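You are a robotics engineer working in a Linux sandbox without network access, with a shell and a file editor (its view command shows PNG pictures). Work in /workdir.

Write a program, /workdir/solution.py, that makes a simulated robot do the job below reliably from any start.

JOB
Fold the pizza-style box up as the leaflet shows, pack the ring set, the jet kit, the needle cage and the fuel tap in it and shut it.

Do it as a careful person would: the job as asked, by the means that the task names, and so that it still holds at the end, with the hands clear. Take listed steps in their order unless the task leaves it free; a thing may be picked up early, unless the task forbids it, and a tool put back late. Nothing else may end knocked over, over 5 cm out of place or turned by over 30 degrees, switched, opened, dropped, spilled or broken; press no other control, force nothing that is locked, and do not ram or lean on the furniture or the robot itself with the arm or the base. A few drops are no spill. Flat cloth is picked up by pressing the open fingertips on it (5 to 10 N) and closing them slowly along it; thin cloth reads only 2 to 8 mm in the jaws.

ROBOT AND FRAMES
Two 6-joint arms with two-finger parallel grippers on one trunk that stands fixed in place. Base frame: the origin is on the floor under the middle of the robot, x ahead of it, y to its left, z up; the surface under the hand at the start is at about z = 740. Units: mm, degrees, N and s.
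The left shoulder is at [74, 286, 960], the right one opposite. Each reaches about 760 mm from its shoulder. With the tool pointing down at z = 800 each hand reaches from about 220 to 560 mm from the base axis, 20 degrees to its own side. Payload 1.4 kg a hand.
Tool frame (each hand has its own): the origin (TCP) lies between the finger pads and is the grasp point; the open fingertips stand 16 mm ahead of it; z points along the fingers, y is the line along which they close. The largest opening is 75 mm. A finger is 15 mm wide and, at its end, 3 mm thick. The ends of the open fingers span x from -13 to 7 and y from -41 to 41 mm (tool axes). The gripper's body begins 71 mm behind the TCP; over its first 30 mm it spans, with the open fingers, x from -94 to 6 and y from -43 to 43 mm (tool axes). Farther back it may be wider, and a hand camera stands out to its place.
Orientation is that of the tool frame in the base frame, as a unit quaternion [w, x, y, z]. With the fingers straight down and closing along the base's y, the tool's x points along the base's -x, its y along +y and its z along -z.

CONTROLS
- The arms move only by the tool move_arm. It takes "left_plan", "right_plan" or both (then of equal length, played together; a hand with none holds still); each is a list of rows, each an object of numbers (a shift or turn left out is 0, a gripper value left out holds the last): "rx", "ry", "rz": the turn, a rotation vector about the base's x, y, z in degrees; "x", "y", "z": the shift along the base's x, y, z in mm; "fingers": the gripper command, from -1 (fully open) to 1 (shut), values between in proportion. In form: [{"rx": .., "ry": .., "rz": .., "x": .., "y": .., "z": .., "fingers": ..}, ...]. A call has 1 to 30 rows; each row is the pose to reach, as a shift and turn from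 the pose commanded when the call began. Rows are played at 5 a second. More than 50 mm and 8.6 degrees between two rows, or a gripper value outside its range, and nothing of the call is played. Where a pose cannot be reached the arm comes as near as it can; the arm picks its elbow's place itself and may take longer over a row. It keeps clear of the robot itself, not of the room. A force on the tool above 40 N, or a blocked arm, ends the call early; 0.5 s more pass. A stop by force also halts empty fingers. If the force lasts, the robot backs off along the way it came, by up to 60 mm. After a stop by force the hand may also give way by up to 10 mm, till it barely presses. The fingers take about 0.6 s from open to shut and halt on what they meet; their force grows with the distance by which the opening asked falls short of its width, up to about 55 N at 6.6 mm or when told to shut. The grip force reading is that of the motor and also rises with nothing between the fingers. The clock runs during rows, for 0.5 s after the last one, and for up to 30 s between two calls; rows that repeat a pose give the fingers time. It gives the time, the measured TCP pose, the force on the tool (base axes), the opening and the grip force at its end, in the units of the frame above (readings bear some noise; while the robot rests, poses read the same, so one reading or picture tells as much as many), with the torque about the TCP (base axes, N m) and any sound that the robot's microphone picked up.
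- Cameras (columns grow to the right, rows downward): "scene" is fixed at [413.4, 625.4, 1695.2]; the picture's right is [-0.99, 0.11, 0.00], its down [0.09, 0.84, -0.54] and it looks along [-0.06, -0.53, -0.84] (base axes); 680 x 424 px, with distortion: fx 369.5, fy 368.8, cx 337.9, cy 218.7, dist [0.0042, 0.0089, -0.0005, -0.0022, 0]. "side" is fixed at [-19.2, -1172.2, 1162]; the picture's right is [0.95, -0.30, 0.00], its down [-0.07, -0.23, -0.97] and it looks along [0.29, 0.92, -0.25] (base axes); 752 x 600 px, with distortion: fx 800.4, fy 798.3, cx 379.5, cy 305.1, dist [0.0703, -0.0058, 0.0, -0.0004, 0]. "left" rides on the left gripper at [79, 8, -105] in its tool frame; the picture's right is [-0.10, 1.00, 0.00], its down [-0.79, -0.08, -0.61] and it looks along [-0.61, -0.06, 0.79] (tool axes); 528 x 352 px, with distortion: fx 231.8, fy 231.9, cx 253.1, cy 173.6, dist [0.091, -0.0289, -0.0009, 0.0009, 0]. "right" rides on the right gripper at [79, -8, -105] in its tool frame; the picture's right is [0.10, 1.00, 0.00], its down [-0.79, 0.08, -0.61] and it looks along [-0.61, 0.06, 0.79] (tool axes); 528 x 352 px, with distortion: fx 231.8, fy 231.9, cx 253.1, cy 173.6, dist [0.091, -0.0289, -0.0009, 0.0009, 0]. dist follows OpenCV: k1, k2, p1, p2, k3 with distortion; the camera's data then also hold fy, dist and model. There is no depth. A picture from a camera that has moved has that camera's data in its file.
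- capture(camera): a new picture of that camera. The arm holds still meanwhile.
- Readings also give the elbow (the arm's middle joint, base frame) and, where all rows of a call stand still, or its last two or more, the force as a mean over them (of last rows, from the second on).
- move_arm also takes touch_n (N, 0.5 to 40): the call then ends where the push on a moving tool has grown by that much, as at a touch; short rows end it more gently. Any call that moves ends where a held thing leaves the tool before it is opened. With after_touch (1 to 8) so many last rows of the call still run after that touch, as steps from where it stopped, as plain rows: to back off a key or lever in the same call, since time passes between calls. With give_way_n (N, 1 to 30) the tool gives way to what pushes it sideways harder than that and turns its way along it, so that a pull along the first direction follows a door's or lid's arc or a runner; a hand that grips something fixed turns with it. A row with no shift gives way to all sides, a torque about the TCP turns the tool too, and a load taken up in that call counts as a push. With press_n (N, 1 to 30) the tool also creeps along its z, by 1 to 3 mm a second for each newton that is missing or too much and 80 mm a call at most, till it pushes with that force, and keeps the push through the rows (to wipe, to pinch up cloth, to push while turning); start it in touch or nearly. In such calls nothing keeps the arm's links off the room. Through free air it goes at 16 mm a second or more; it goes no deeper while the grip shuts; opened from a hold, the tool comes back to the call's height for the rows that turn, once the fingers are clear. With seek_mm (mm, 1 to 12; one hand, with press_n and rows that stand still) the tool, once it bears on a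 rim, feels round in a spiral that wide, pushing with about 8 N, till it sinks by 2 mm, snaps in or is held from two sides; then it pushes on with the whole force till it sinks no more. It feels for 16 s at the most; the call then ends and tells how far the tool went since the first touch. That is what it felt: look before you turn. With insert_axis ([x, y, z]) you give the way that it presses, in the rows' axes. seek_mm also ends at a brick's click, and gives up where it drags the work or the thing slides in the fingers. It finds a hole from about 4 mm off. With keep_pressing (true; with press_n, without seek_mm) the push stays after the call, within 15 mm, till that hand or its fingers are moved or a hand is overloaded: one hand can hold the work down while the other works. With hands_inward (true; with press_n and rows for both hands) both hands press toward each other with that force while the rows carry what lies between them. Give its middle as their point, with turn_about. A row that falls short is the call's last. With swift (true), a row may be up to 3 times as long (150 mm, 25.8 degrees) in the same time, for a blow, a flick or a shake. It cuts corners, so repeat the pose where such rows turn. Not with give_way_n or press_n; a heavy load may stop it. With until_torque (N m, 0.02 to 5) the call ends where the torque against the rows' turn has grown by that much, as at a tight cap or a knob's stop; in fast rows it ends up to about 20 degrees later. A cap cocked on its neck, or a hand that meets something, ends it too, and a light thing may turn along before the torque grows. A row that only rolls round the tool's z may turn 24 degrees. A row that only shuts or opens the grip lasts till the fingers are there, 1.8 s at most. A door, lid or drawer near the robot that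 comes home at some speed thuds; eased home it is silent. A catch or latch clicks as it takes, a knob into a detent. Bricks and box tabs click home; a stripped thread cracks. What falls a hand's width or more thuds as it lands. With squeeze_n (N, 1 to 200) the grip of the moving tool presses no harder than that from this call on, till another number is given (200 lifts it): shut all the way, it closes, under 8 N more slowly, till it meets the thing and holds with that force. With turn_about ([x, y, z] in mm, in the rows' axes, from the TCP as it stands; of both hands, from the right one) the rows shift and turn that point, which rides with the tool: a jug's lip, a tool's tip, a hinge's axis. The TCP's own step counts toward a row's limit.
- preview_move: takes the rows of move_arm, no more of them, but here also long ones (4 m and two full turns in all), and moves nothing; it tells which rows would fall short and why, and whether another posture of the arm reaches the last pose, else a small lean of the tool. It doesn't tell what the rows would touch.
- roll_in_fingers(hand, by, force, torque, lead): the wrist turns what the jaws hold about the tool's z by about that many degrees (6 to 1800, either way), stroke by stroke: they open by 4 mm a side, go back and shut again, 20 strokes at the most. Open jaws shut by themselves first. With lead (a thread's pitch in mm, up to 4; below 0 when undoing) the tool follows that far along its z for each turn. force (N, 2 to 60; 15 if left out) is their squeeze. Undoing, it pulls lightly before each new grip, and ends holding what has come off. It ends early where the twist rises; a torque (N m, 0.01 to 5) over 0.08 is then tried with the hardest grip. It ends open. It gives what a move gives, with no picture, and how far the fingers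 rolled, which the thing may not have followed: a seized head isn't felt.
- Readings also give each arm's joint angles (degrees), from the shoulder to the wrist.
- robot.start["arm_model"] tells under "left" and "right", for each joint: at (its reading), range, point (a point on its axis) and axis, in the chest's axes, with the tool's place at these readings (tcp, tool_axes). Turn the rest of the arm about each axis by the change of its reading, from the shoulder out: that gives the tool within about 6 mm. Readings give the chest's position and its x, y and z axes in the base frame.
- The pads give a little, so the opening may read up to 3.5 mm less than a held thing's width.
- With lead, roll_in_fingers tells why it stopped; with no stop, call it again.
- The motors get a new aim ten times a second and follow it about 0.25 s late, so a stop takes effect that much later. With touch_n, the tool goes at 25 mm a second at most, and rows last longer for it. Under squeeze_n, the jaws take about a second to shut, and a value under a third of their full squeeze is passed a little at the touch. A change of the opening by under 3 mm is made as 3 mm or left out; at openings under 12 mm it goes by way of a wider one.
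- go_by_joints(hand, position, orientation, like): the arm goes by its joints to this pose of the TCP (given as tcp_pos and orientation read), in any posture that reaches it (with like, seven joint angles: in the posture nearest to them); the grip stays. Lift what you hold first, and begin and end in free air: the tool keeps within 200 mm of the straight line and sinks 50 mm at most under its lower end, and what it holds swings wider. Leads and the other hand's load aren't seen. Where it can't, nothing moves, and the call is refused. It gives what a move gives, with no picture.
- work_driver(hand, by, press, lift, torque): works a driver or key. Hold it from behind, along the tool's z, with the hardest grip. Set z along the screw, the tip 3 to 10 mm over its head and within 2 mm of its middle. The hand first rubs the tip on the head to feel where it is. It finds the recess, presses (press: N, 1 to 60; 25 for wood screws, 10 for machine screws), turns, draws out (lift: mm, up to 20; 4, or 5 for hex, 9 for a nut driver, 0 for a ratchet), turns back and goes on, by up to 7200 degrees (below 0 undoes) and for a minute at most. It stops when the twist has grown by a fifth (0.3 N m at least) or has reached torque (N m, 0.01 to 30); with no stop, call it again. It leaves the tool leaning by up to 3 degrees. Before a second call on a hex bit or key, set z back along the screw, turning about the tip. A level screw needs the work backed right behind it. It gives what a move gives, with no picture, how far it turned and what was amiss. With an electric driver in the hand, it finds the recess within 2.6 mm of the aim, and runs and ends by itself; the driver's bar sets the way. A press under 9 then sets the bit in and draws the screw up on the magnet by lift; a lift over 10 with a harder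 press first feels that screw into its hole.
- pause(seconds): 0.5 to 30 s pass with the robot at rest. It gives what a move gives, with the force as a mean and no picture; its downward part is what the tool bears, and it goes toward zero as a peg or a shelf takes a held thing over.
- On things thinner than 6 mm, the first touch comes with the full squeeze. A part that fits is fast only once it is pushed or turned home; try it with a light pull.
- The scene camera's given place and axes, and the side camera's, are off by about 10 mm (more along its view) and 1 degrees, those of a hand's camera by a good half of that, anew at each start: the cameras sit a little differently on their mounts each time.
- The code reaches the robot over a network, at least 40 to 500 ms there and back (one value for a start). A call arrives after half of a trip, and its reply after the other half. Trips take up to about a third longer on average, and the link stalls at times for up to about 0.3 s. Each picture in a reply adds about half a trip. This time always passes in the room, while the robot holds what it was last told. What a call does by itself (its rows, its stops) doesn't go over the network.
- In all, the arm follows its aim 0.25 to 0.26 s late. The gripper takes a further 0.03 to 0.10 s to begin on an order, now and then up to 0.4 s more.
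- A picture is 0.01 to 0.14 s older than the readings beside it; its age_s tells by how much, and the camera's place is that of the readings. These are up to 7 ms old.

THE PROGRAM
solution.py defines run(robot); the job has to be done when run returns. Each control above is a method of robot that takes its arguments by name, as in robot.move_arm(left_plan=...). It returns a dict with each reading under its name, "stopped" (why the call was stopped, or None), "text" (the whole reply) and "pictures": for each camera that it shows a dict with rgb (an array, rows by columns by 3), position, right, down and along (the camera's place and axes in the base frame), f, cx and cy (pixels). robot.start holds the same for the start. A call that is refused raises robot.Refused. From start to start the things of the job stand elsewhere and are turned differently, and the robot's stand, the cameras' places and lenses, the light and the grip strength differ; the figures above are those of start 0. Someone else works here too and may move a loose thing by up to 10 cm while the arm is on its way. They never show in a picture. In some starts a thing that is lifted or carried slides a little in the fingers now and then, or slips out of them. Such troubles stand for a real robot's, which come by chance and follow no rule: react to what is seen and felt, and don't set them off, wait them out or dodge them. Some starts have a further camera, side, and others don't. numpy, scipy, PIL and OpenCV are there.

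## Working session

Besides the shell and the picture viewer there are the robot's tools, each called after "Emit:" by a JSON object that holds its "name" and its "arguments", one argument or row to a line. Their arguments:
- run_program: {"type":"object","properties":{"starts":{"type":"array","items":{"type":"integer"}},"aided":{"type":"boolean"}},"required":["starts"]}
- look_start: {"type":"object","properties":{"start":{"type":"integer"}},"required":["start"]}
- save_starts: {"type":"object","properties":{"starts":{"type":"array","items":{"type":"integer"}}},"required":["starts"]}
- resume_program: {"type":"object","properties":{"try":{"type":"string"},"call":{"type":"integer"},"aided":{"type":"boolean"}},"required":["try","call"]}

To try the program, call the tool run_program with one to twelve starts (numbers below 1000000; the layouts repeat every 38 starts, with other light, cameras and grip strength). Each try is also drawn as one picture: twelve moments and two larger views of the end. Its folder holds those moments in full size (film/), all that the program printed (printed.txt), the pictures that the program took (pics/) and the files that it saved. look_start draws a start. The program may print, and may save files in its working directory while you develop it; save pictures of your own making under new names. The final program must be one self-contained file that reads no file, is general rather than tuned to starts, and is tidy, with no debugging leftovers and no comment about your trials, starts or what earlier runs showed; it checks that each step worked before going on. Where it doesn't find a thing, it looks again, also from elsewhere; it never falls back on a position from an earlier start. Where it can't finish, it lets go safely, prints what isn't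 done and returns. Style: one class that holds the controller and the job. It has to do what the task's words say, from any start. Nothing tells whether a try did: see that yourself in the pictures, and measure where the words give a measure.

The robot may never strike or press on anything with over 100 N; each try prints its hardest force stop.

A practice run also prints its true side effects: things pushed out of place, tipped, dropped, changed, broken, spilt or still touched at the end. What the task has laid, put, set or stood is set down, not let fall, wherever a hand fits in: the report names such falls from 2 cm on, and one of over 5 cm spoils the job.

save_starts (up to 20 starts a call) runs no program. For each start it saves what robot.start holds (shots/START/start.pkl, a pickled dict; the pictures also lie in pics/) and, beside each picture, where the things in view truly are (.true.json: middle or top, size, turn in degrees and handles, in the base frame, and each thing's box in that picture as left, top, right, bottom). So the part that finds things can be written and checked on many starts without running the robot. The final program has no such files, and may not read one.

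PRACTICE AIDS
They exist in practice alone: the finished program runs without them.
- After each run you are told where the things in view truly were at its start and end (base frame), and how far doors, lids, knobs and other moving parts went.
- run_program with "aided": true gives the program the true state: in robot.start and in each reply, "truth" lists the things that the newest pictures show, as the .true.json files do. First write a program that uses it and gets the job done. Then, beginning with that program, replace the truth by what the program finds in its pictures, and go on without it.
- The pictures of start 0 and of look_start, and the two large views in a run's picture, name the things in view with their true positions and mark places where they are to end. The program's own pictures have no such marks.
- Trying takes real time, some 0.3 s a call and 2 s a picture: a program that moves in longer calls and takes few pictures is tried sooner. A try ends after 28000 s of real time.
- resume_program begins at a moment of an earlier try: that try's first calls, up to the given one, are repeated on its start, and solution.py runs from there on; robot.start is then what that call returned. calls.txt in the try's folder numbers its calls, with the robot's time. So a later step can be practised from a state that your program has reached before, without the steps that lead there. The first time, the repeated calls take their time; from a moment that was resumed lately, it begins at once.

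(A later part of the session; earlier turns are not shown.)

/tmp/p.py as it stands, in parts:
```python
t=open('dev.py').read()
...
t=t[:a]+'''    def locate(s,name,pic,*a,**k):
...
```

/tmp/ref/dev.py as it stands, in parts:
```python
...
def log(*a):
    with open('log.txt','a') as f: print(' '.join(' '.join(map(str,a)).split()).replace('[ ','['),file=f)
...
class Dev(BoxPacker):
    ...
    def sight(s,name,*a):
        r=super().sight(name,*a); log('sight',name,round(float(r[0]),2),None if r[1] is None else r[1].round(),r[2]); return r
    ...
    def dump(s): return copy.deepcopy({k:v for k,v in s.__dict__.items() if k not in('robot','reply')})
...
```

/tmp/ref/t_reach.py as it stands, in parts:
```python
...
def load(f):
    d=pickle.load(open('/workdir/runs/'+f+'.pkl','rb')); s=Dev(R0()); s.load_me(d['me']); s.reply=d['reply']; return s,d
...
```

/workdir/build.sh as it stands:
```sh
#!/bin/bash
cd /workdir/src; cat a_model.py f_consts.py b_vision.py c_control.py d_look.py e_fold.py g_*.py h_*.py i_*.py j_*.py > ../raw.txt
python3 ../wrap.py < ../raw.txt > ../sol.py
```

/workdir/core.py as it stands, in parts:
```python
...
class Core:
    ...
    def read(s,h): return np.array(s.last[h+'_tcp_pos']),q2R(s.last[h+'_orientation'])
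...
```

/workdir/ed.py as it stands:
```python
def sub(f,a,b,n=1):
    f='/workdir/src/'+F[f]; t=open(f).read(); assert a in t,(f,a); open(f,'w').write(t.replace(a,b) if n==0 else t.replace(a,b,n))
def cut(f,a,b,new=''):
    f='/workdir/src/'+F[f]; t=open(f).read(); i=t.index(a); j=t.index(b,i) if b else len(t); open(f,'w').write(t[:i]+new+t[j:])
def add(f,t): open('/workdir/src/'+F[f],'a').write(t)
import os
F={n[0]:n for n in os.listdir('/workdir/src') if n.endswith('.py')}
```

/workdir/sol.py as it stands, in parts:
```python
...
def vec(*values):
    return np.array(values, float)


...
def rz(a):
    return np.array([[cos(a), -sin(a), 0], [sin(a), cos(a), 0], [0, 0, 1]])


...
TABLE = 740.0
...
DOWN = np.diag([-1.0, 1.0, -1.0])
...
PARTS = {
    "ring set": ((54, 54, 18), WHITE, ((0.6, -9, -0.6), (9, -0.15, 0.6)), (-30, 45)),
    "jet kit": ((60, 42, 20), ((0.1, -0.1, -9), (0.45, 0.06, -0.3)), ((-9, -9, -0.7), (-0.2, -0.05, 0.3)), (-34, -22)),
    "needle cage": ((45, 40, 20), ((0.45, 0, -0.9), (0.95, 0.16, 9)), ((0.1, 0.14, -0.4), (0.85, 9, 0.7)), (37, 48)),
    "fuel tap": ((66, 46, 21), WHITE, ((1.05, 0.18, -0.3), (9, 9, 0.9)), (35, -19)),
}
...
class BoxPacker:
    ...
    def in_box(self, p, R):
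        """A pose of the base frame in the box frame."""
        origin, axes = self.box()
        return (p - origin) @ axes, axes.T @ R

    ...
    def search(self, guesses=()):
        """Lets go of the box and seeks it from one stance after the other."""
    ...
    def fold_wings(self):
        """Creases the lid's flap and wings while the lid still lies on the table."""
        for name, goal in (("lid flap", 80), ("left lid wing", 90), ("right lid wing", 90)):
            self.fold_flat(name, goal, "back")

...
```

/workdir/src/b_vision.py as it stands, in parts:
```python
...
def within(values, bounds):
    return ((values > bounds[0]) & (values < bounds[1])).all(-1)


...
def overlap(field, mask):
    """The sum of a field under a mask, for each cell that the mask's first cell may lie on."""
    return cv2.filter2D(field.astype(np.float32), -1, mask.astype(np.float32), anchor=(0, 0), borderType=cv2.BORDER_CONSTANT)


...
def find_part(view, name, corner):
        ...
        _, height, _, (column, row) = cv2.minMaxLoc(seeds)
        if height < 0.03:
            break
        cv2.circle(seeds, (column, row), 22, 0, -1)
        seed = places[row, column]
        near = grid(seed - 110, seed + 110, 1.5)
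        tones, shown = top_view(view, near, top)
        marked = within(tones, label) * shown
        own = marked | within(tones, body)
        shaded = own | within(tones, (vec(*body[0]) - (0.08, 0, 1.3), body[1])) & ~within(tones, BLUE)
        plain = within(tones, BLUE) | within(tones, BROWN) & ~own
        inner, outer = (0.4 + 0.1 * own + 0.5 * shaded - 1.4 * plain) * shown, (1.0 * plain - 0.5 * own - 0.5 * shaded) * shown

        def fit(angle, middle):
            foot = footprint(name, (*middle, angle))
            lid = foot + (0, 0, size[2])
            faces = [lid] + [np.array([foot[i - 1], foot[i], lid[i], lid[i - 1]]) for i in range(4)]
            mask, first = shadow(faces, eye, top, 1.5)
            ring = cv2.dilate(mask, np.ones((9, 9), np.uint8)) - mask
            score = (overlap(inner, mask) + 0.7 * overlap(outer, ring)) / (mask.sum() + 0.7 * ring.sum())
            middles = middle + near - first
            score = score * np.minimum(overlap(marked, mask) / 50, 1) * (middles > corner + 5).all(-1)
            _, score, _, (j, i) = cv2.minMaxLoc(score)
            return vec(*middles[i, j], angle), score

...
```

```bash
cd /workdir; L=runs/089_start334/log.txt; grep -n "MARK\|FAIL\|CRASH\|END" $L | cut -c1-120; grep -n "fuel" $L | cut -c1-150 | awk '{ $2=$2; print }' | grep -v "^[0-9]*:[0-9]* [0-9]*s travel" | head -70
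```

```text
4:MARK survey call 6 6s 22:53:03 [430. 302. -38.]
56:MARK clear_way call 60 112s 22:55:14 [430. 302. -38.]
140:MARK fold_sides call 128 288s 22:59:15 [359. -67. 6.] LS=74 RS=76
163:MARK turn_front_ears call 150 352s 23:00:55 [359. -67. 6.] LS=75 RS=76 LFE=74 RFE=74
235:MARK fold_front call 217 486s 23:04:41 [371. -46. 8.] LS=90 RS=90 LFE=90 RFE=90 FW=89 WT=91 IW=88
280:MARK turn_back_ears call 265 590s 23:07:48 [381. 73. -6.] LS=89 RS=89 LFE=90 RFE=90 LBE=89 RBE=88 FW=89 WT=90 IW=89
354:MARK fold_wings call 319 740s 23:11:29 [360. 69. -1.] LS=89 RS=89 LFE=90 RFE=90 LBE=89 RBE=87 FW=89 WT=90 IW=90 LW=8
380:MARK lift_lid call 345 794s 23:12:45 [388. -1. -9.] LS=89 RS=89 LFE=90 RFE=90 LBE=89 RBE=88 FW=89 WT=90 IW=90 BW=90 
727:FAIL pack_parts pick up the needle cage
951:FAIL pack_parts reach the needle cage
952:END FAIL pack_parts
955:MARK retire call 735 1426s 23:26:49 [388. -1. -9.] LS=89 RS=89 LFE=90 RFE=90 LBE=89 RBE=88 FW=89 WT=90 IW=90 BW=32 L
15:choose fuel tap 6 4.3 (-24, 20, 0) 46 75 [458. -318. 19.]
17:sight fuel tap 0.8 [258. -164. 162.] 0
21:choose fuel tap 29 12.0 32 8 119 56 92 2
23:sight fuel tap 0.94 [255. -169. 160.] -12
24:choose find the fuel tap 1 0.9 255 -169 160
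25:choose fuel tap 3 2.2 (270, 20, 0) 66 75 [458. -318. 19.]
27:sight fuel tap 0.85 [259. -168. 162.] -6
30:32 63s carry r:[456 -323 42] e[-3 -4 -10] a[0 0 0] F[-6 -5 1] w66/22 D8 | fuel[598 -236 765 -85 1]
31:33 65s set_down r:[453 -323 30] e[-5 -4 -7] a[0 1 0] F[-4 -5 2] w66/22 D10 | fuel[596 -235 754 -85 2]
32:34 66s set_down r:[461 -320 27] e[-1 -5 4] a[0 0 0] F[-8 -8 6] w66/22 D20 | fuel[604 -235 751 -85 1]
34:sight fuel tap 0.95 [619. -225. 96.] 0
```

View /workdir/runs/089_start331/look392.jpg

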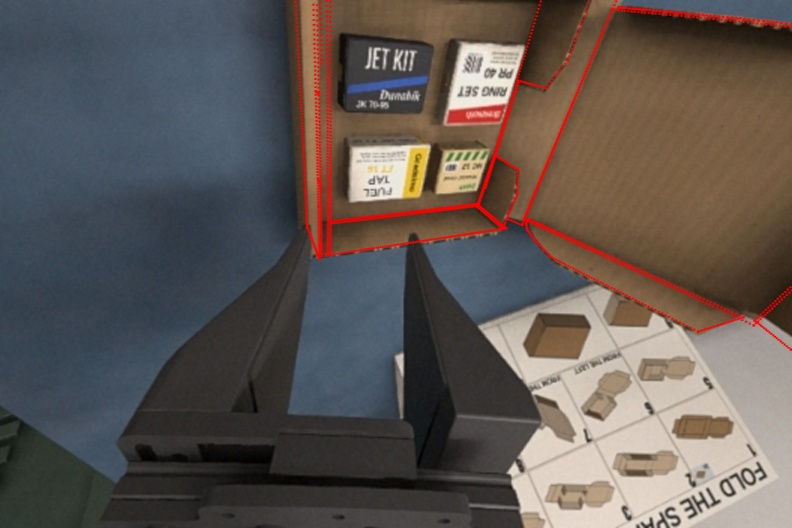

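```bash
cd /workdir; L=runs/089_start334/log.txt; sed -n '/MARK lift_lid/,$p' $L | cut -c1-190 | sed -n '25,90p'; L=runs/089_start331/log.txt; sed -n '/MARK turn_back_ears/,/MARK lift_lid/p' $L | grep "RW\|choose.*wing" | cut -c1-200
```

```text
sight jet kit 0.85 [580. -287. -2.] 6
371 842s move_part r:[227 -277 44] e[0 1 -2] a[0 0 0] F[2 -1 3] w75/0 D13 |
372 844s move_part r:[228 -278 19] e[2 1 3] a[0 0 0] F[1 0 3] w75/0 D18 |
374 851s carry r:[-36 -23 63] e[-2 4 -1] a[0 0 0] F[0 1 3] w42/21 D10 | jet [348 -17 795 -101 1]
375 look r 0.63 d [-1. -0. 2.] boxerr [-2. 17. 2.] |
376 853s set_down r:[-33 -26 62] e[1 1 1] a[0 0 0] F[1 0 2] w42/21 D12 | jet [352 -21 791 -102 2]
377 855s set_down r:[-34 -27 23] e[1 1 3] a[0 0 0] F[0 0 5] w42/21 D14 | jet [350 -22 753 -102 1]
379 858s set_down r:[-32 -23 98] e[1 3 1] a[0 0 0] F[0 -1 -3] w52/0 D13 |
sight jet kit 0.82 [349. 2. 82.] 0
choose needle cage 1 -8.1 (0, 20, 0) 40 54 [37. 43. 22.]
381 862s travel r:[222 -141 77] e[-1 -6 -7] a[0 1 -1] F[-10 -4 1] w75/0 D10 |
sight needle cage 1.0 [588. -137. 17.] -6
383 864s move_part r:[213 -123 51] e[-2 5 -2] a[0 1 0] F[-1 0 2] w54/0 D14 |
384 866s move_part r:[221 -133 28] e[4 -2 3] a[0 0 0] F[0 0 3] w54/0 D20 |
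386 872s carry r:[35 44 63] e[-2 1 -2] a[0 0 1] F[0 1 2] w39/22 D13 | need[431 43 785 82 1]
387 look r 0.70 d [-1. -0. -1.] boxerr [2. 18. 2.] |
388 874s set_down r:[35 39 52] e[-2 -4 -5] a[0 1 0] F[-5 -4 0] w39/22 D9 | need[431 38 776 81 2]
389 876s set_down r:[39 45 30] e[1 0 6] a[0 0 0] F[1 -1 5] w39/21 D21 | need[436 43 754 81 1]
391 878s set_down r:[41 45 102] e[1 -1 2] a[0 0 0] F[0 -1 -3] w50/0 D17 |
sight needle cage 0.59 [475. 97. -3.] 0
choose needle cage 34 9.3 43 37 80 46 92 2
393 881s travel r:[5 8 137] e[2 1 1] a[0 0 0] F[7 7 0] w75/0 D8 |
sight needle cage 0.55 [492. 82. 0.] 0
choose needle cage 28 8.0 40 37 84 32 92 2
395 883s travel r:[46 25 129] e[1 2 3] a[0 0 0] F[0 2 3] w75/0 D16 |
sight needle cage 0.59 [430. 72. 0.] 0
choose needle cage 32 12.0 -10 11 114 57 92 2
397 887s travel r:[-27 -367 147] e[-2 -4 2] a[-1 0 0] F[6 0 -1] w75/0 D5 |
sight needle cage 0.0 None 0
choose needle cage 21 10.8 -42 2 125 56 92 27
399 890s travel r:[-90 -462 144] e[3 0 -1] a[0 0 0] F[5 -2 1] w75/0 D2 |
sight needle cage 0.0 None 0
choose needle cage 20 9.3 2 17 116 69 92 2
401 894s travel r:[-96 -320 137] e[0 -2 1] a[0 0 0] F[-6 -2 0] w75/0 D2 |
sight needle cage 0.0 None 0
choose needle cage 42 12.0 -12 49 56 77 92 2
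403 897s travel r:[136 -382 145] e[-3 1 0] a[0 0 0] F[-12 2 -2] w75/0 D5 |
sight needle cage 0.0 None 0
choose needle cage 28 9.3 7 50 56 56 92 2
405 900s travel r:[211 -215 138] e[1 5 1] a[0 0 1] F[-12 -3 -2] w75/0 D9 |
sight needle cage 0.0 None 0
choose needle cage 42 10.7 20 34 81 57 92 2
407 902s travel r:[73 -156 142] e[-4 2 -1] a[0 1 0] F[8 3 0] w75/0 D8 |
sight needle cage 0.59 [478. 53. 0.] 0
choose needle cage 33 12.0 31 18 105 59 92 2
409 904s travel r:[-59 -168 145] e[0 -2 0] a[-1 0 0] F[6 4 0] w75/0 D6 |
sight needle cage 0.6 [483. 73. 0.] -12
choose needle cage 23 10.8 35 3 124 56 92 27
411 907s travel r:[-135 -182 146] e[3 3 1] a[1 0 0] F[4 2 0] w75/0 D4 |
sight needle cage 0.48 [317. -340. 167.] -12
choose needle cage 35 10.7 42 41 70 62 92 2
413 910s travel r:[-7 -17 142] e[-1 -2 -1] a[-1 0 0] F[-7 -9 -1] w75/0 D4 |
sight needle cage 0.56 [489. 60. 0.] 0
choose find the needle cage 6 0.6 483 73 0
choose needle cage 8 0.5 (102, 40, 13) 45 75 [9. -271. 18.]
415 914s travel r:[94 50 94] e[2 2 -1] a[0 0 0] F[-7 -4 0] w75/0 D7 |
sight needle cage 0.64 [468. 79. 0.] -6
choose needle cage 28 9.3 40 49 58 56 92 2
417 918s travel r:[56 34 137] e[4 5 1] a[1 -1 0] F[8 8 1] w75/0 D10 |
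sight needle cage 0.65 [483. 69. 0.] 0
choose needle cage 30 9.3 41 47 61 54 92 2
419 920s travel r:[36 37 136] e[-1 4 -1] a[0 0 0] F[9 9 1] w75/0 D11 |
sight needle cage 0.64 [486. 72. 0.] 0
choose needle cage 32 12.0 -10 11 114 57 92 2
421 924s travel r:[-25 -367 146] e[0 -4 1] a[-1 1 0] F[7 0 0] w75/0 D6 |
sight needle cage 0.0 None 0
choose reach the left lid wing 26 17.3 left 1 0 0 40
choose reach the left lid wing 27 18.4 left 1 0 0 40
choose reach the left lid wing 27 18.4 left 1 0 0 40
choose reach the right lid wing 26 17.3 left -1 0 0 40
282 647s fold_flat l:[74 234 28] e[0 -1 1] a[0 0 0] F[-1 1 5] w35/7 D0 | 375 73 -6 RW=43 ['stopped in row 11 (left hand): the arm was blocked; the commanded pose is now the measured one']
283 650s ease_off l:[87 237 41] e[0 0 -10] a[0 1 0] F[-8 -1 1] w75/0 D7 | 373 72 -5 RW=16
286 look l 0.63 d [3. -0. -2.] boxerr [-1. 11. 0.] RW~11(16) |
choose reach the right lid wing 25 18.1 left -1 0 0 40
288 look l 0.63 d [1. -0. -1.] boxerr [-1. 12. 0.] RW~11(16) |
290 666s fold_flat l:[64 234 30] e[0 -1 1] a[0 0 0] F[0 -1 1] w38/0 D0 | 367 69 -3 RW=64 ['stopped in row 14 (left hand): the arm was blocked (hand on something outside); the commanded pose is now the
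291 670s ease_off l:[79 238 57] e[-2 1 -5] a[0 1 -1] F[-8 -1 1] w75/0 D6 | 363 69 -2 RW=41
choose reach the right lid wing 26 20.3 left -1 0 0 40
294 679s fold_flat l:[28 235 13] e[-20 -2 -15] a[-1 4 2] F[-2 -1 25] w13/0 D135 | RW=157
295 683s ease_off l:[67 235 71] e[0 -3 -1] a[0 0 0] F[-8 -1 0] w75/0 D4 | 360 67 -1 RW=82
296 look l 0.62 d [5. 1. -5.] boxerr [3. 11. 1.] RW~89(82) |
MARK fold_wings call 296 683s 23:09:51 [360. 67. -1.] LS=89 RS=89 LFE=90 RFE=90 LBE=90 RBE=86 FW=89 WT=90 IW=89 LW=90 RW=82 FL=82
309 look l 0.72 d [5. -1. 1.] boxerr [3. 12. 2.] RW~89(82) |
MARK lift_lid call 322 738s 23:11:13 [370. 3. -8.] LS=89 RS=89 LFE=90 RFE=90 LBE=90 RBE=86 FW=89 WT=90 IW=90 BW=90 LW=90 RW=82 FL=65
```

```bash
cd /workdir; sed -n '/def straddle/,$p' src/e_fold.py
```

```text
    def straddle(self, name, flip, lean, along, start, end, tilt, style):
        """The poses, openings and angles by which one finger folds a panel while the other stands inside its crease."""
        middle, axis, out, up = crease(name, self.angles())
        strip, length, _ = STRADDLE[name]

        def edge(a, reach=length):
            b = 0.2 * a
            return vec(strip * cos(b) + reach * cos(a) + 1.5 * sin(a), strip * sin(b) + reach * sin(a) - 1.5 * cos(a) - 1.5)

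        inner, first = (style[0], style[1]) if edge(start)[1] < 8 else (52, 0)
        inner = min(inner, OPEN - 5.5 - edge(start)[0])
        steps, inner = [(first, min(OPEN, inner + edge(start)[0] + (5.5 if first else OPEN)), inner, start)], inner - 3
        overlap, reach = min(22, (edge(start) + (inner, 0)) @ (-sin(first), cos(first))), None
        for a in np.linspace(start, end, 2 + int((end - start) / (6 if first else 8))):
            at = edge(a, reach or length) + (inner, 0)
            phi = atan(at[1], at[0])
            if a > tilt + 92 and start < 50:
                break
            if reach is None:
                grazing = phi - np.degrees(np.arcsin(min(1, overlap / np.linalg.norm(at))))
                phi = min(grazing, first + a - start) if a < 90 else tilt
                if phi > tilt + 2 and start < 32:
                    break
                phi = min(phi, tilt, first + a - start)
                if a > phi + 90:
                    reach = length - at @ (-sin(phi), cos(phi)) / sin(a - phi)
                    at = edge(a, reach) + (inner, 0)
            steps.append((phi, at @ (cos(phi), sin(phi)), inner, a))
        poses = []
        for phi, width, inner, _ in steps:
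            closing, pointing = -flip * (out * cos(phi) + up * sin(phi)), out * sin(phi) - up * cos(phi)
            R = np.c_[np.cross(closing, pointing), closing, pointing] @ ry(lean)
            tip = fingertip(R, -up, width, flip) * (1, 0, 1) + (0, flip * width / 2, 0)
            poses.append((middle + axis * along - out * inner + up * (CARD / 2 + 3 * max(0, sin(phi))) - R @ tip, R))
        return poses, [step[1] for step in steps], [step[-1] for step in steps]

    def straddle_ways(self, name, shares, start, end, style):
        """The ways to fold a panel from one angle to another; shares tells how the angle is split among creases."""
        options, obstacles, moved = [], {}, [n for n in NAMES if name in lineage(n)]
        for hand, flip, lean, along in product(HANDS, (-1, 1), (-20, -10, 0, 10, 20, 35), STRADDLE[name][2]):
            for tilt in (40, 33, 26):
                poses, widths, angles = self.straddle(name, flip, lean, along, start, end, tilt, style)
                poses, widths, angles = ([row[0], row[len(row) // 2], row[-1]] for row in (poses, widths, angles))
                if self.inland(poses[0][0] + poses[0][1] @ (0, flip * widths[0] / 2, TIP)) < FOOTING:
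                    break
                for a in (a for a in angles if a not in obstacles):
                    obstacles[a] = self.obstacles({n: a * share for n, share in shares.items()}, moved)
                score, path = self.rate(hand, poses, widths, [obstacles[a] for a in angles], PRESS)
                if score > 0:
                    cost = abs(lean) / 6 + abs(along) / 100 + min(abs(path[0] - self.aim[hand]).max(), 40) / 10
                    options.append((min(score, 8) + tilt / 3 - cost, (hand, flip, lean, along, tilt)))
                    break
        return options

    def fold_flat(self, name, goal, station, goes=12):
        """Folds a panel that hangs on a flat one, in as many goes as it takes till it stays at the goal angle."""
        shares = {name: 0.2, "inner wall": 0.8} if name == "wall top" else {name: 1}
        end = (goal + 9 * len(shares)) / 0.6
        for go in range(goes + 1):
            start, style = sum(self.angles()[n] for n in shares), STYLES[go % len(STYLES)]
            if start > goal - 4:
                return
            if go == goes:
                raise RuntimeError(f"fold the {name}")
            has_handle = max(self.angles()[side] for side in SIDES) > 55
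            if has_handle and (start < 55 or name not in SIDES or self.state[0] < 345):
                self.slide(station, 2.5)
            ways = partial(self.straddle_ways, name, shares, start, end, style)
            hand, flip, lean, along, tilt = self.within_reach(ways, f"reach the {name}")
            self.let_go()
            poses, widths, _ = self.straddle(name, flip, lean, along, start, end, tilt, style)
            p, R = poses[0]
            here, axes = self.pose(hand)
            if np.linalg.norm(here - p - UP * 20) > 55 or start < 12 or np.linalg.norm(turn_of(axes @ R.T)) > 8:
                later = [self.solve(hand, *poses[-1])[0]]
                if not self.approach(hand, p + UP * (16 + 40 * sin(start)), R, widths[0], later):
                    continue
            start = sum(self.angles()[n] for n in shares)
            poses, widths, angles = self.straddle(name, flip, lean, along, start, end, tilt, style)
            tip, flat = fingertip(R, -UP) * (1, 0, 1), start < 12
            bearing = tip + (0, flip * (widths[0] / 7 if flat else 30), 0)
            down, loads = self.lead_in(hand, *self.landing(poses[0], bearing, 16, 16))
            press = [np.r_[-UP * PRESS, tip + (0, flip * w / 2, 0)] for w in widths[1:]]
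            if start < 50:
                inward = np.r_[-crease(name, {})[2] * style[2] * flat, 0, 0, 0]
                self.follow(hand, down + [poses[1]] * 2, [widths[0]] * len(down) + [widths[1] - 2], loads + [loads[-1] + inward], rest=0)
                first = [np.r_[-UP * PRESS, tip + (0, flip * widths[1] * y, 0)] + inward for y in (style[3] if flat else (0.45, 0.45))]
                self.follow(hand, [poses[1]] * len(first) + poses[2:], 0, first + [load + inward for load in press[1:]], rest=0, squeeze_n=16)
            else:
                widths = [OPEN] * len(down) + [w - 2 for w in widths[1:2] * 2 + widths[1:]]
                self.follow(hand, down + poses[1:2] + poses[1:], widths, loads + press[:1] + press, rest=2)
            rest = max(start, 0.6 * angles[-1] - 9 * len(shares))
            p, R = self.straddle(name, flip, lean, along, rest, max(end, rest + 10), tilt, style)[0][0]
            self.ease_off(hand, flip, tip, (p + UP * (16 + 40 * sin(rest)), R))
            self.doubt(PLACE, (5, 5, 1.5))
            for n, share in shares.items():
                self.expect(n, rest * share, 4 + 8 * share)
            self.gauge(hand, shares)

    def ease_off(self, hand, flip, tip, goal):
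        """Lets a folded panel spring back while one finger still holds the card down, and then lifts the hand."""
        for _ in range(4):
            (p, R), width = self.pose(hand), self.width(hand)
            opening = np.linspace(width, OPEN, 2 + int(max(0, OPEN - width) / 11))
            back = [(p + R @ (0, flip * (width - w) / 2, 0), R) for w in (*opening, OPEN)]
            press = [np.r_[-UP * 8, tip + (0, flip * w / 2, 0)] for w in (*opening, OPEN)]
            lifted = back[-1][0] + UP * 20, back[-1][1]
            poses, widths = back + [lifted] + self.line(lifted, goal, 40), [width + 1, width + 4, *opening[1:] + 3]
            if self.follow(hand, poses, widths, press + [np.zeros(6)], free=True, squeeze_n=200):
                return
        raise RuntimeError("take the hand off the box")

    def lead_in(self, hand, poses, loads):
        """Puts the way from where the hand is before these poses and loads."""
        here, (p, R) = self.pose(hand, self.aim[hand]), poses[0]
        if here[0][2] - p[2] < 12:
            return poses, loads
        lead = [(vec(*p[:2], here[0][2] - 5), R)]
        lead += self.line(lead[0], (p + UP * 6, R), 16)
        return lead + poses, [np.zeros(6)] * len(lead) + loads
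```

```bash
cd /workdir; python3 - <<'E'
import glob,re
rows=[]
for r in sorted(glob.glob('runs/08[4569]_start*')+glob.glob('runs/07[789]_start*')):
    L=open(r+'/log.txt').read(); 
    if 'MARK fold_wings' not in L: continue
    seg=L[L.find('MARK turn_back_ears'):L.find('MARK fold_wings')].split('\n')
    fin=re.search(r'MARK fold_wings.*',L)[0]
    for w in('LW','RW'):
        idx=[i for i,l in enumerate(seg) if 'fold_flat' in l and re.search(r'\| .*\b'+w+r'=(\d+)',l)]
        if not idx: continue
        l=seg[idx[-1]]
        f=int(re.search(w+r'=(\d+)',fin)[1])
        rows.append((f,r[5:],w,len(idx),re.sub(r'^\d+ \d+s fold_flat ','',l)[:110]))
rows.sort()
import collections
print(sorted(collections.Counter(r[0] for r in rows).items()))
for r in rows[:26]+rows[60:70]+rows[-5:]: print(*r)
E
```

```text
[(82, 1), (84, 1), (85, 12), (86, 23), (87, 23), (88, 30), (89, 22), (90, 22), (91, 10), (92, 5), (93, 7), (95, 2)]
82 089_start331 RW 3 l:[28 235 13] e[-20 -2 -15] a[-1 4 2] F[-2 -1 25] w13/0 D135 | RW=157
84 085_start200 LW 4 l:[-38 236 23] e[-1 -1 0] a[0 1 -1] F[5 0 22] w18/0 D55 | LW=162
85 077_start43 LW 3 l:[-37 237 23] e[-1 0 -1] a[-1 0 -2] F[6 -2 23] w16/0 D53 | LW=164 ['head pan, tilt: [3.6, 66.3]']
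85 077_start44 LW 3 l:[-35 238 24] e[-1 1 0] a[-1 1 -2] F[5 -1 24] w17/0 D60 | LW=164
85 078_start57 RW 4 l:[35 234 18] e[0 1 0] a[0 0 0] F[0 1 4] w6/6 D0 | RW=168 ['stopped in row 13 (left hand): the arm was blocked
85 078_start59 LW 4 l:[-39 236 22] e[-1 -1 -1] a[-1 1 -2] F[5 1 22] w17/0 D55 | LW=162
85 078_start61 LW 4 l:[-38 236 23] e[-1 -1 0] a[-1 0 -1] F[5 -1 23] w18/0 D56 | LW=164
85 084_start88 LW 4 l:[-48 236 18] e[-8 -1 -4] a[-1 2 -2] F[3 -1 20] w14/0 D51 | 399 79 -4 LW=160
85 085_start200 RW 3 l:[26 238 16] e[-10 0 -7] a[-1 2 2] F[-3 -1 21] w18/0 D101 | RW=162
85 085_start202 RW 3 l:[21 237 12] e[-14 0 -12] a[-1 3 2] F[2 -1 15] w18/0 D111 | 379 71 3 RW=160
85 085_start203 LW 3 l:[-45 235 20] e[-2 -2 -3] a[-1 0 -1] F[6 -2 22] w13/0 D53 | LW=163
85 086_start215 LW 3 l:[-42 236 19] e[-3 -1 -4] a[-1 1 -2] F[6 0 22] w15/0 D54 | 390 81 -5 LW=162
85 089_start336 RW 3 l:[29 235 14] e[-9 -2 -9] a[-2 2 2] F[0 -2 17] w18/0 D103 | 359 79 1 RW=159
85 089_start340 RW 4 l:[33 236 19] e[0 1 0] a[0 0 0] F[-2 1 5] w7/16 D0 | 379 70 2 RW=159 ['stopped in row 13 (left hand): the arm 
86 077_start51 RW 4 l:[22 235 16] e[-13 -2 -8] a[-1 2 2] F[-3 -2 21] w19/0 D102 | RW=164
86 077_start78 LW 4 l:[-38 270 20] e[-4 1 -4] a[0 1 -2] F[5 -1 22] w16/0 D59 | LW=164
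86 077_start78 RW 6 l:[32 237 13] e[-10 0 -10] a[-1 2 2] F[-3 -1 26] w15/0 D124 | RW=164
86 078_start52 LW 3 l:[-38 237 21] e[-2 -1 -2] a[-2 1 -2] F[5 -1 23] w19/0 D61 | LW=160
86 078_start55 LW 3 l:[-40 236 22] e[-3 -1 -1] a[0 1 -2] F[5 1 23] w18/0 D60 | LW=161
86 078_start63 LW 5 l:[-43 237 19] e[-5 -1 -3] a[0 1 -1] F[5 1 21] w18/0 D55 | LW=159
86 079_start73 LW 3 l:[-38 236 22] e[-1 -1 -2] a[0 0 -2] F[6 -1 24] w16/0 D54 | LW=165
86 079_start74 LW 4 l:[-35 269 20] e[-1 0 -4] a[0 1 -2] F[6 -2 23] w17/0 D63 | LW=166
86 079_start85 RW 3 l:[28 236 18] e[-8 -2 -5] a[-1 2 1] F[-4 -3 20] w18/0 D95 | RW=163
86 084_start84 LW 4 l:[-36 236 23] e[0 -1 0] a[0 0 -2] F[3 0 24] w18/0 D60 | LW=164
86 084_start96 RW 3 l:[35 239 21] e[0 1 0] a[0 0 0] F[0 0 5] w8/14 D0 | 370 68 -1 RW=162 ['stopped in row 13 (left hand): the arm 
86 085_start202 LW 3 l:[-43 236 18] e[-4 -1 -5] a[-1 1 -1] F[5 -3 22] w15/0 D47 | LW=162
88 077_start51 LW 3 l:[-41 235 20] e[-4 -2 -3] a[-1 1 -2] F[3 -2 23] w16/0 D53 | LW=162
88 077_start76 LW 5 l:[-34 235 21] e[0 -3 -2] a[-1 0 -2] F[5 -2 23] w19/0 D56 | LW=164
88 077_start77 RW 3 l:[22 235 15] e[-13 -2 -8] a[-1 2 2] F[-1 0 19] w19/0 D103 | RW=166
88 078_start57 LW 3 l:[-36 236 22] e[1 -1 -2] a[-1 0 -2] F[5 0 23] w18/0 D54 | LW=163
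88 078_start60 RW 3 l:[22 240 16] e[-12 3 -7] a[0 3 2] F[-3 -1 22] w19/0 D101 | RW=166
88 078_start61 RW 3 l:[33 239 17] e[-8 2 -6] a[0 1 2] F[0 -2 17] w16/0 D100 | RW=164
88 078_start65 RW 4 l:[30 236 15] e[-11 -1 -8] a[-1 3 2] F[-2 -2 20] w14/1 D110 | RW=163
88 078_start94 LW 3 l:[-36 236 22] e[-1 -1 -1] a[0 0 -2] F[5 1 23] w19/0 D54 | LW=162
88 079_start66 LW 3 l:[-36 236 21] e[0 -1 -2] a[0 0 -2] F[4 0 23] w16/0 D56 | LW=166
88 079_start69 LW 3 l:[-35 237 20] e[-1 0 -3] a[0 0 -1] F[4 -1 22] w17/0 D53 | LW=166
93 086_start230 RW 6 l:[21 237 11] e[-14 0 -12] a[0 4 1] F[-3 1 25] w18/0 D125 | RW=164
93 086_start245 RW 4 l:[22 237 15] e[-13 0 -8] a[0 2 2] F[-6 -3 26] w14/0 D104 | RW=169
93 086_start281 RW 5 l:[16 239 6] e[-19 1 -17] a[0 5 2] F[-2 0 25] w17/0 D141 | 474 133 4 RW=169
95 079_start74 RW 4 l:[21 236 14] e[-16 -1 -9] a[-1 4 2] F[-1 0 20] w15/0 D106 | RW=169
95 089_start307 RW 6 l:[23 234 15] e[-12 -3 -8] a[-1 3 1] F[-1 -2 20] w17/0 D101 | RW=168
```

```bash
cd /workdir; python3 - <<'E'
import glob,re,numpy as np
out=[];errs=[]
for r in sorted(glob.glob('runs/08[4569]_start*')+glob.glob('runs/07[789]_start*')):
    L=open(r+'/log.txt').read(); 
    if 'MARK fold_wings' not in L: continue
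    seg=L[L.find('MARK turn_back_ears'):L.find('MARK fold_wings')].split('\n')[1:]
    for w in('LW','RW'):
        cur=0;seq=[];act=False;peak=None
        for l in seg:
            if l.startswith('choose reach'): act=('left lid' if w=='LW' else 'right lid') in l
            m=re.search(r'\|.*\b'+w+r'=(\d+)',l)
            if m:
                cur=int(m[1])
                if 'fold_flat' in l: peak=cur
            if l.startswith('GO') and ('left lid' if w=='LW' else 'right lid') in l:
                seq.append((peak,cur,int(l.split()[-1])))
        for a,b in zip(seq,seq[1:]):
            if a[1]>=78: out.append((a[1],b[0],b[1],w,r[5:]))
        if seq: errs.append((w,seq[-1][2]-seq[-1][1],len(seq)))
out.sort()
print(len(out)); print([o[:4] for o in out])
for w in('LW','RW'):
    e=np.array([x[1] for x in errs if x[0]==w]); print(w,len(e),e.mean() if len(e) else 0,e.std() if len(e) else 0,np.sort(e))
E
grep -n "def gauge" -A32 src/d_look.py
```

```text
37
[(78, 166, 89, 'LW'), (78, 166, 89, 'RW'), (78, 168, 91, 'RW'), (79, 163, 88, 'LW'), (79, 165, 89, 'RW'), (79, 166, 90, 'RW'), (79, 168, 90, 'RW'), (80, 162, 88, 'LW'), (80, 164, 88, 'LW'), (80, 164, 90, 'LW'), (80, 165, 90, 'LW'), (80, 165, 90, 'RW'), (80, 165, 90, 'RW'), (81, 165, 90, 'RW'), (81, 165, 90, 'RW'), (82, 84, 65, 'RW'), (82, 159, 64, 'RW'), (82, 165, 90, 'LW'), (82, 166, 91, 'RW'), (82, 166, 92, 'RW'), (82, 168, 93, 'RW'), (82, 169, 91, 'RW'), (82, 169, 93, 'RW'), (82, 169, 93, 'RW'), (83, 84, 65, 'RW'), (83, 166, 90, 'LW'), (83, 166, 91, 'LW'), (84, 158, 66, 'RW'), (84, 164, 90, 'LW'), (84, 167, 92, 'LW'), (84, 167, 92, 'RW'), (84, 167, 92, 'RW'), (84, 169, 93, 'RW'), (85, 163, 90, 'LW'), (85, 165, 91, 'RW'), (85, 166, 92, 'RW'), (86, 168, 95, 'RW')]
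LW 79 1.139240506329114 0.6700496338160024 [0 0 0 0 0 0 0 0 0 0 0 0 0 1 1 1 1 1 1 1 1 1 1 1 1 1 1 1 1 1 1 1 1 1 1 1 1
 1 1 1 1 1 1 1 1 1 1 1 1 1 1 1 1 1 1 2 2 2 2 2 2 2 2 2 2 2 2 2 2 2 2 2 2 2
 2 2 2 2 2]
RW 79 2.721518987341772 2.0680615816110706 [-2 -1 -1  0  0  0  0  0  0  0  0  0  1  1  1  1  1  1  1  1  1  2  2  2
  2  2  2  2  2  2  2  2  2  2  2  2  2  2  2  2  3  3  3  3  3  3  3  3
  3  3  3  3  3  4  4  4  4  4  4  4  4  4  4  5  5  5  5  5  5  5  5  6
  6  6  6  7  7  7  8]
209:    def gauge(self, hand, shares):
210-        """Measures how far a panel has risen, from a second viewpoint too if the first tells little."""
211-        guesses = [{name: a * share for name, share in shares.items()} for a in range(0, 100, 13)]
212-        named = [ANGLE[name] for name in shares]
213-        if self.look(hand, guesses) and self.cov[np.ix_(named, named)].sum() > 5 and self.state[named].sum() < 45:
214-            (p, R), out, obstacles = self.pose(hand), crease(next(iter(shares)), {})[2], [self.obstacles()]
215-            for aside in (85, 60, -110):
216-                score, path = self.rate(hand, [(p + out * aside + UP * 25, R)], OPEN, obstacles)
217-                if score > 3:
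218-                    self.travel(hand, path[0])
219-                    self.doubt(named, 5)
220-                    return self.look(hand, guesses)
221-
222-    def approach(self, hand, p, R, width, later=()):
223-        """Brings a hand to a pose and looks; False if the box turns out to lie elsewhere."""
224-        self.travel(hand, self.nearest(hand, p, R), width, later=later)
225-        return self.look(hand) and np.linalg.norm(self.pose(hand)[0] - p) < 30
226-
227-    def view(self, hand, pic):
228-        """A picture's hues less those of the table, where the hands hide it, and its camera."""
229-        tones, hidden = hues(cv2.GaussianBlur(pic["rgb"], (0, 0), 0.7)), self.hidden(hand, pic)
230-        table = (tones[..., 0] < -0.15) & (tones[..., 2] > 4) & (hidden < 0.5)
231-        if table.sum() > 15000 or hand not in self.blue:
232-            self.blue[hand] = np.median(tones[table], 0)
233-        return pic, tones - self.blue[hand], hidden, *self.camera(hand)[:2]
234-
235-    def find_box(self, views, turns, reach):
236-        """Seeks the box's outline on the table, at these turns from its last place and within reach of it."""
237-        step, start, best = 5, self.state[PLACE], (400, None)
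238-        places, shifts = grid((-300, -900), (1100, 900), step), grid((-reach, -reach), (reach, reach), step)
239-        tops = [top_view(view, places, TABLE) for view in views]
240-        fields = [(shown & (places > self.table).all(2)) * (2.0 * within(tones, BROWN) - 1) for tones, shown in tops]
241-        for swing in turns:
```

```bash
cd /workdir; cat t_reach.py | head -20; cat > t_lab.py <<'E'
from dev import *
import t_reach,glob,sys,os,re,sol
from multiprocessing import Pool
def one(job):
    f,name=job
    try: s,d=t_reach.load(f)
    except Exception as e: return None
    if name not in d['truth']: return None
    s.capture=lambda c:d['pic']
    score,seen,_=BoxPacker.sight(s,name,(-6,))
    T=d['known']; b=T['pizza-style box']; t=T[name]; true=((vec(*t['centre'])-b['centre'])@rz(b['yaw']))[:2]
    if seen is None: return f,name,0,true,np.full(2,99.)
    e=s.in_box(vec(*seen[:2],TABLE),DOWN)[0][:2]
    return f,name,score,true,e-true
if __name__=='__main__':
    F=[]
    for r in sorted(glob.glob('runs/08[69]_start*')):
        n=0;k=0
        for l in open(r+'/log.txt'):
            m=re.match(r'(\d+) ',l)
            if m: n=int(m[1])
            m=re.match(r'sight (\w+ \w+)',l)
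            if m and n<470: F.append((f"{r[5:]}/look{n+1:03d}",m[1]))
    os.chdir('/tmp')
    with Pool(2) as p: R=[r for r in p.map(one,F) if r]
    pickle.dump(R,open(f'/tmp/lab_{sys.argv[1]}.pkl','wb'))
    for k in PARTS:
        for box in(0,1):
            Q=[r for r in R if r[1]==k and (abs(r[3]).max()<72)==box]; E=np.array([np.linalg.norm(r[4]) for r in Q]); S=np.array([r[2] for r in Q])
            print(k,'box' if box else 'table',len(Q),'score',[round(float(x),2) for x in np.percentile(S,[0,5,20,50,100])],'err',np.percentile(E,[50,80,95,100]))
E
time OMP_NUM_THREADS=1 python3 t_lab.py old
```

```text
from dev import *
import sys
class R0:
    class Refused(Exception): pass
    start=pickle.load(open('/workdir/shots/0/start.pkl','rb'))
def load(f):
    d=pickle.load(open('/workdir/runs/'+f+'.pkl','rb')); s=Dev(R0()); s.load_me(d['me']); s.reply=d['reply']; return s,d
if __name__=='__main__':
    import os; os.chdir('/tmp')
    s,d=load('078_start54/look293'); print(s.state[PLACE],s.table,s.leaflet[s.leaflet[:,2]==740][:,:2].T, s.station('back'))
    name='right lid wing'; moved=[name]; ob=[s.obstacles({name:0},moved)]; here=s.state[PLACE].copy()
    for sh in [(0,0,0),(-15,0,0),(-30,0,0),(0,0,5),(0,0,10),(-15,0,5),(0,-60,0),(0,-100,0)]:
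        s.state[PLACE]=here+sh; out=[]
        for hand,flip,lean,along in product(['left'],(-1,1),(-20,-10,0,10,20,35),(-30,0,30)):
            poses,widths,angles=s.straddle(name,flip,lean,along,0,165,26,STYLES[0]); picks=0,len(poses)//2,-1
            out.append(s.rate(hand,[poses[i] for i in picks],[widths[i] for i in picks],ob,PRESS)[0])
        print(sh,np.sort(out)[::-1][:6],(np.array(out)>0).sum())
ring set table 83 score [0.47, 0.79, 0.89, 0.95, 1.02] err [ 5.   7.6 10.2 13.3]
ring set box 23 score [0.78, 0.79, 0.83, 0.85, 0.89] err [4.9 6.4 7.2 7.7]
jet kit table 85 score [0.49, 0.69, 0.79, 0.82, 0.89] err [ 6.5  9.8 13.9 20.6]
jet kit box 23 score [0.64, 0.72, 0.79, 0.8, 0.83] err [3.  3.7 4.6 5. ]
needle cage table 79 score [0.6, 0.81, 0.94, 0.98, 1.02] err [ 4.6  7.3 10.8 17. ]
needle cage box 62 score [0.0, 0.0, 0.0, 0.51, 0.68] err [ 46.8 140.  140.  418.3]
fuel tap table 73 score [0.55, 0.66, 0.81, 0.87, 0.98] err [ 6.1  8.8 11.9 14.5]
fuel tap box 22 score [0.7, 0.73, 0.76, 0.78, 0.83] err [5.3 7.  8.  8.3]
real	0m44.519s
user	1m23.102s
sys	0m1.632s
```

```bash
cd /workdir; cp src/b_vision.py /tmp/b_vision_old.py; python3 - <<'E'
from ed import *
sub('b','''        own = marked | within(tones, body)
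''','''        own, marks = marked | within(tones, body), marked[np.linalg.norm(near - seed, axis=2) < 50].sum()
''')
sub('b','''np.minimum(overlap(marked, mask) / 50, 1)''','''np.minimum(overlap(marked, mask) / max(50, 0.9 * marks), 1)''')
E
./build.sh; OMP_NUM_THREADS=1 python3 t_lab.py new; python3 - <<'E'
import pickle,numpy as np
A,B=(pickle.load(open(f'/tmp/lab_{k}.pkl','rb')) for k in('old','new'))
for a,b in zip(A,B):
    if a[1]=='needle cage' and abs(a[3]).max()<72 and a[2]>0 or abs(a[2]-b[2])>.03: print(a[0],a[1][:4],round(a[2],2),a[4].round(),'->',round(b[2],2),b[4].round())
E
```

```text
ring set table 83 score [0.47, 0.79, 0.89, 0.95, 1.02] err [ 5.   7.6 10.2 13.3]
ring set box 23 score [0.78, 0.79, 0.83, 0.85, 0.89] err [4.9 6.4 7.2 7.7]
jet kit table 85 score [0.49, 0.69, 0.79, 0.82, 0.89] err [ 6.5  9.8 13.9 20.6]
jet kit box 23 score [0.64, 0.72, 0.79, 0.8, 0.83] err [3.  3.7 4.6 5. ]
needle cage table 79 score [0.6, 0.81, 0.94, 0.98, 1.02] err [ 4.6  7.3 10.8 17. ]
needle cage box 62 score [0.0, 0.0, 0.0, 0.53, 0.68] err [ 17.7 140.  140.  409.3]
fuel tap table 73 score [0.55, 0.66, 0.81, 0.87, 0.98] err [ 6.1  8.8 11.9 14.5]
fuel tap box 22 score [0.7, 0.73, 0.76, 0.78, 0.83] err [5.3 7.  8.  8.3]
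086_start212/look367 need 0.55 [-3.  7.] -> 0.55 [-3.  7.]
086_start213/look395 need 0.5 [-17.  20.] -> 0.56 [-4.  4.]
086_start214/look432 need 0.58 [-4.  4.] -> 0.58 [-4.  4.]
086_start215/look362 need 0.49 [-29. -23.] -> 0.56 [-8.  1.]
086_start216/look398 need 0.53 [-6.  5.] -> 0.54 [-4.  7.]
086_start227/look418 need 0.57 [-18.   5.] -> 0.58 [-5.  8.]
086_start229/look377 need 0.53 [34. -0.] -> 0.57 [-3.  8.]
086_start230/look390 need 0.57 [-17.   7.] -> 0.56 [-2.  9.]
086_start245/look432 need 0.53 [36.  8.] -> 0.55 [-6.  7.]
086_start249/look403 need 0.48 [-24.  24.] -> 0.56 [-5.  1.]
086_start281/look404 need 0.53 [36.  4.] -> 0.57 [-3. 11.]
089_start304/look380 need 0.51 [-20.  28.] -> 0.55 [-4.  4.]
089_start307/look339 need 0.51 [ 37. -11.] -> 0.56 [-3.  6.]
089_start331/look369 need 0.59 [-16.   8.] -> 0.57 [-7.  9.]
089_start332/look326 need 0.5 [ 38. -15.] -> 0.56 [-3.  2.]
089_start333/look356 need 0.5 [-27.  21.] -> 0.56 [-3.  7.]
089_start334/look392 need 0.57 [33. 27.] -> 0.5 [33.  3.]
089_start334/look394 need 0.56 [50. 17.] -> 0.56 [1. 2.]
089_start334/look396 need 0.56 [48. 13.] -> 0.57 [-4.  4.]
089_start334/look408 need 0.58 [ 39. -10.] -> 0.53 [39.  2.]
089_start334/look410 need 0.6 [48. 23.] -> 0.59 [46. 20.]
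089_start334/look412 need 0.41 [ -63. -414.] -> 0.25 [ -23. -409.]
089_start334/look414 need 0.56 [47. 21.] -> 0.56 [-3.  2.]
089_start334/look416 need 0.64 [29. 20.] -> 0.6 [30. -4.]
089_start334/look418 need 0.64 [42.  8.] -> 0.45 [-3.  3.]
089_start334/look420 need 0.64 [43. -1.] -> 0.46 [7. 3.]
089_start334/look432 need 0.67 [41. 26.] -> 0.61 [40. -6.]
089_start334/look434 need 0.68 [48. 25.] -> 0.68 [46. 22.]
089_start334/look436 need 0.37 [-27.  22.] -> 0.37 [-27.  22.]
089_start334/look438 need 0.64 [48. 17.] -> 0.5 [-4.  2.]
089_start334/look440 need 0.64 [54. 21.] -> 0.47 [1. 0.]
089_start334/look452 need 0.58 [ 39. -11.] -> 0.52 [39. -8.]
089_start334/look454 need 0.68 [49. 37.] -> 0.65 [46. 22.]
089_start334/look456 need 0.62 [25. 26.] -> 0.53 [-21.  11.]
089_start334/look458 need 0.54 [47. -2.] -> 0.46 [-0. -8.]
089_start334/look460 need 0.56 [46. -9.] -> 0.47 [2. 3.]
089_start335/look374 need 0.51 [ 38. -17.] -> 0.55 [-2. -1.]
089_start336/look362 need 0.54 [-8.  5.] -> 0.54 [-5.  5.]
089_start337/look341 need 0.49 [ 38. -15.] -> 0.55 [-2.  3.]
089_start338/look402 need 0.49 [-27.  26.] -> 0.56 [-5. -1.]
089_start339/look388 need 0.55 [ 35. -13.] -> 0.55 [-6.  4.]
089_start340/look372 need 0.59 [-16.   6.] -> 0.58 [-7.  7.]
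```

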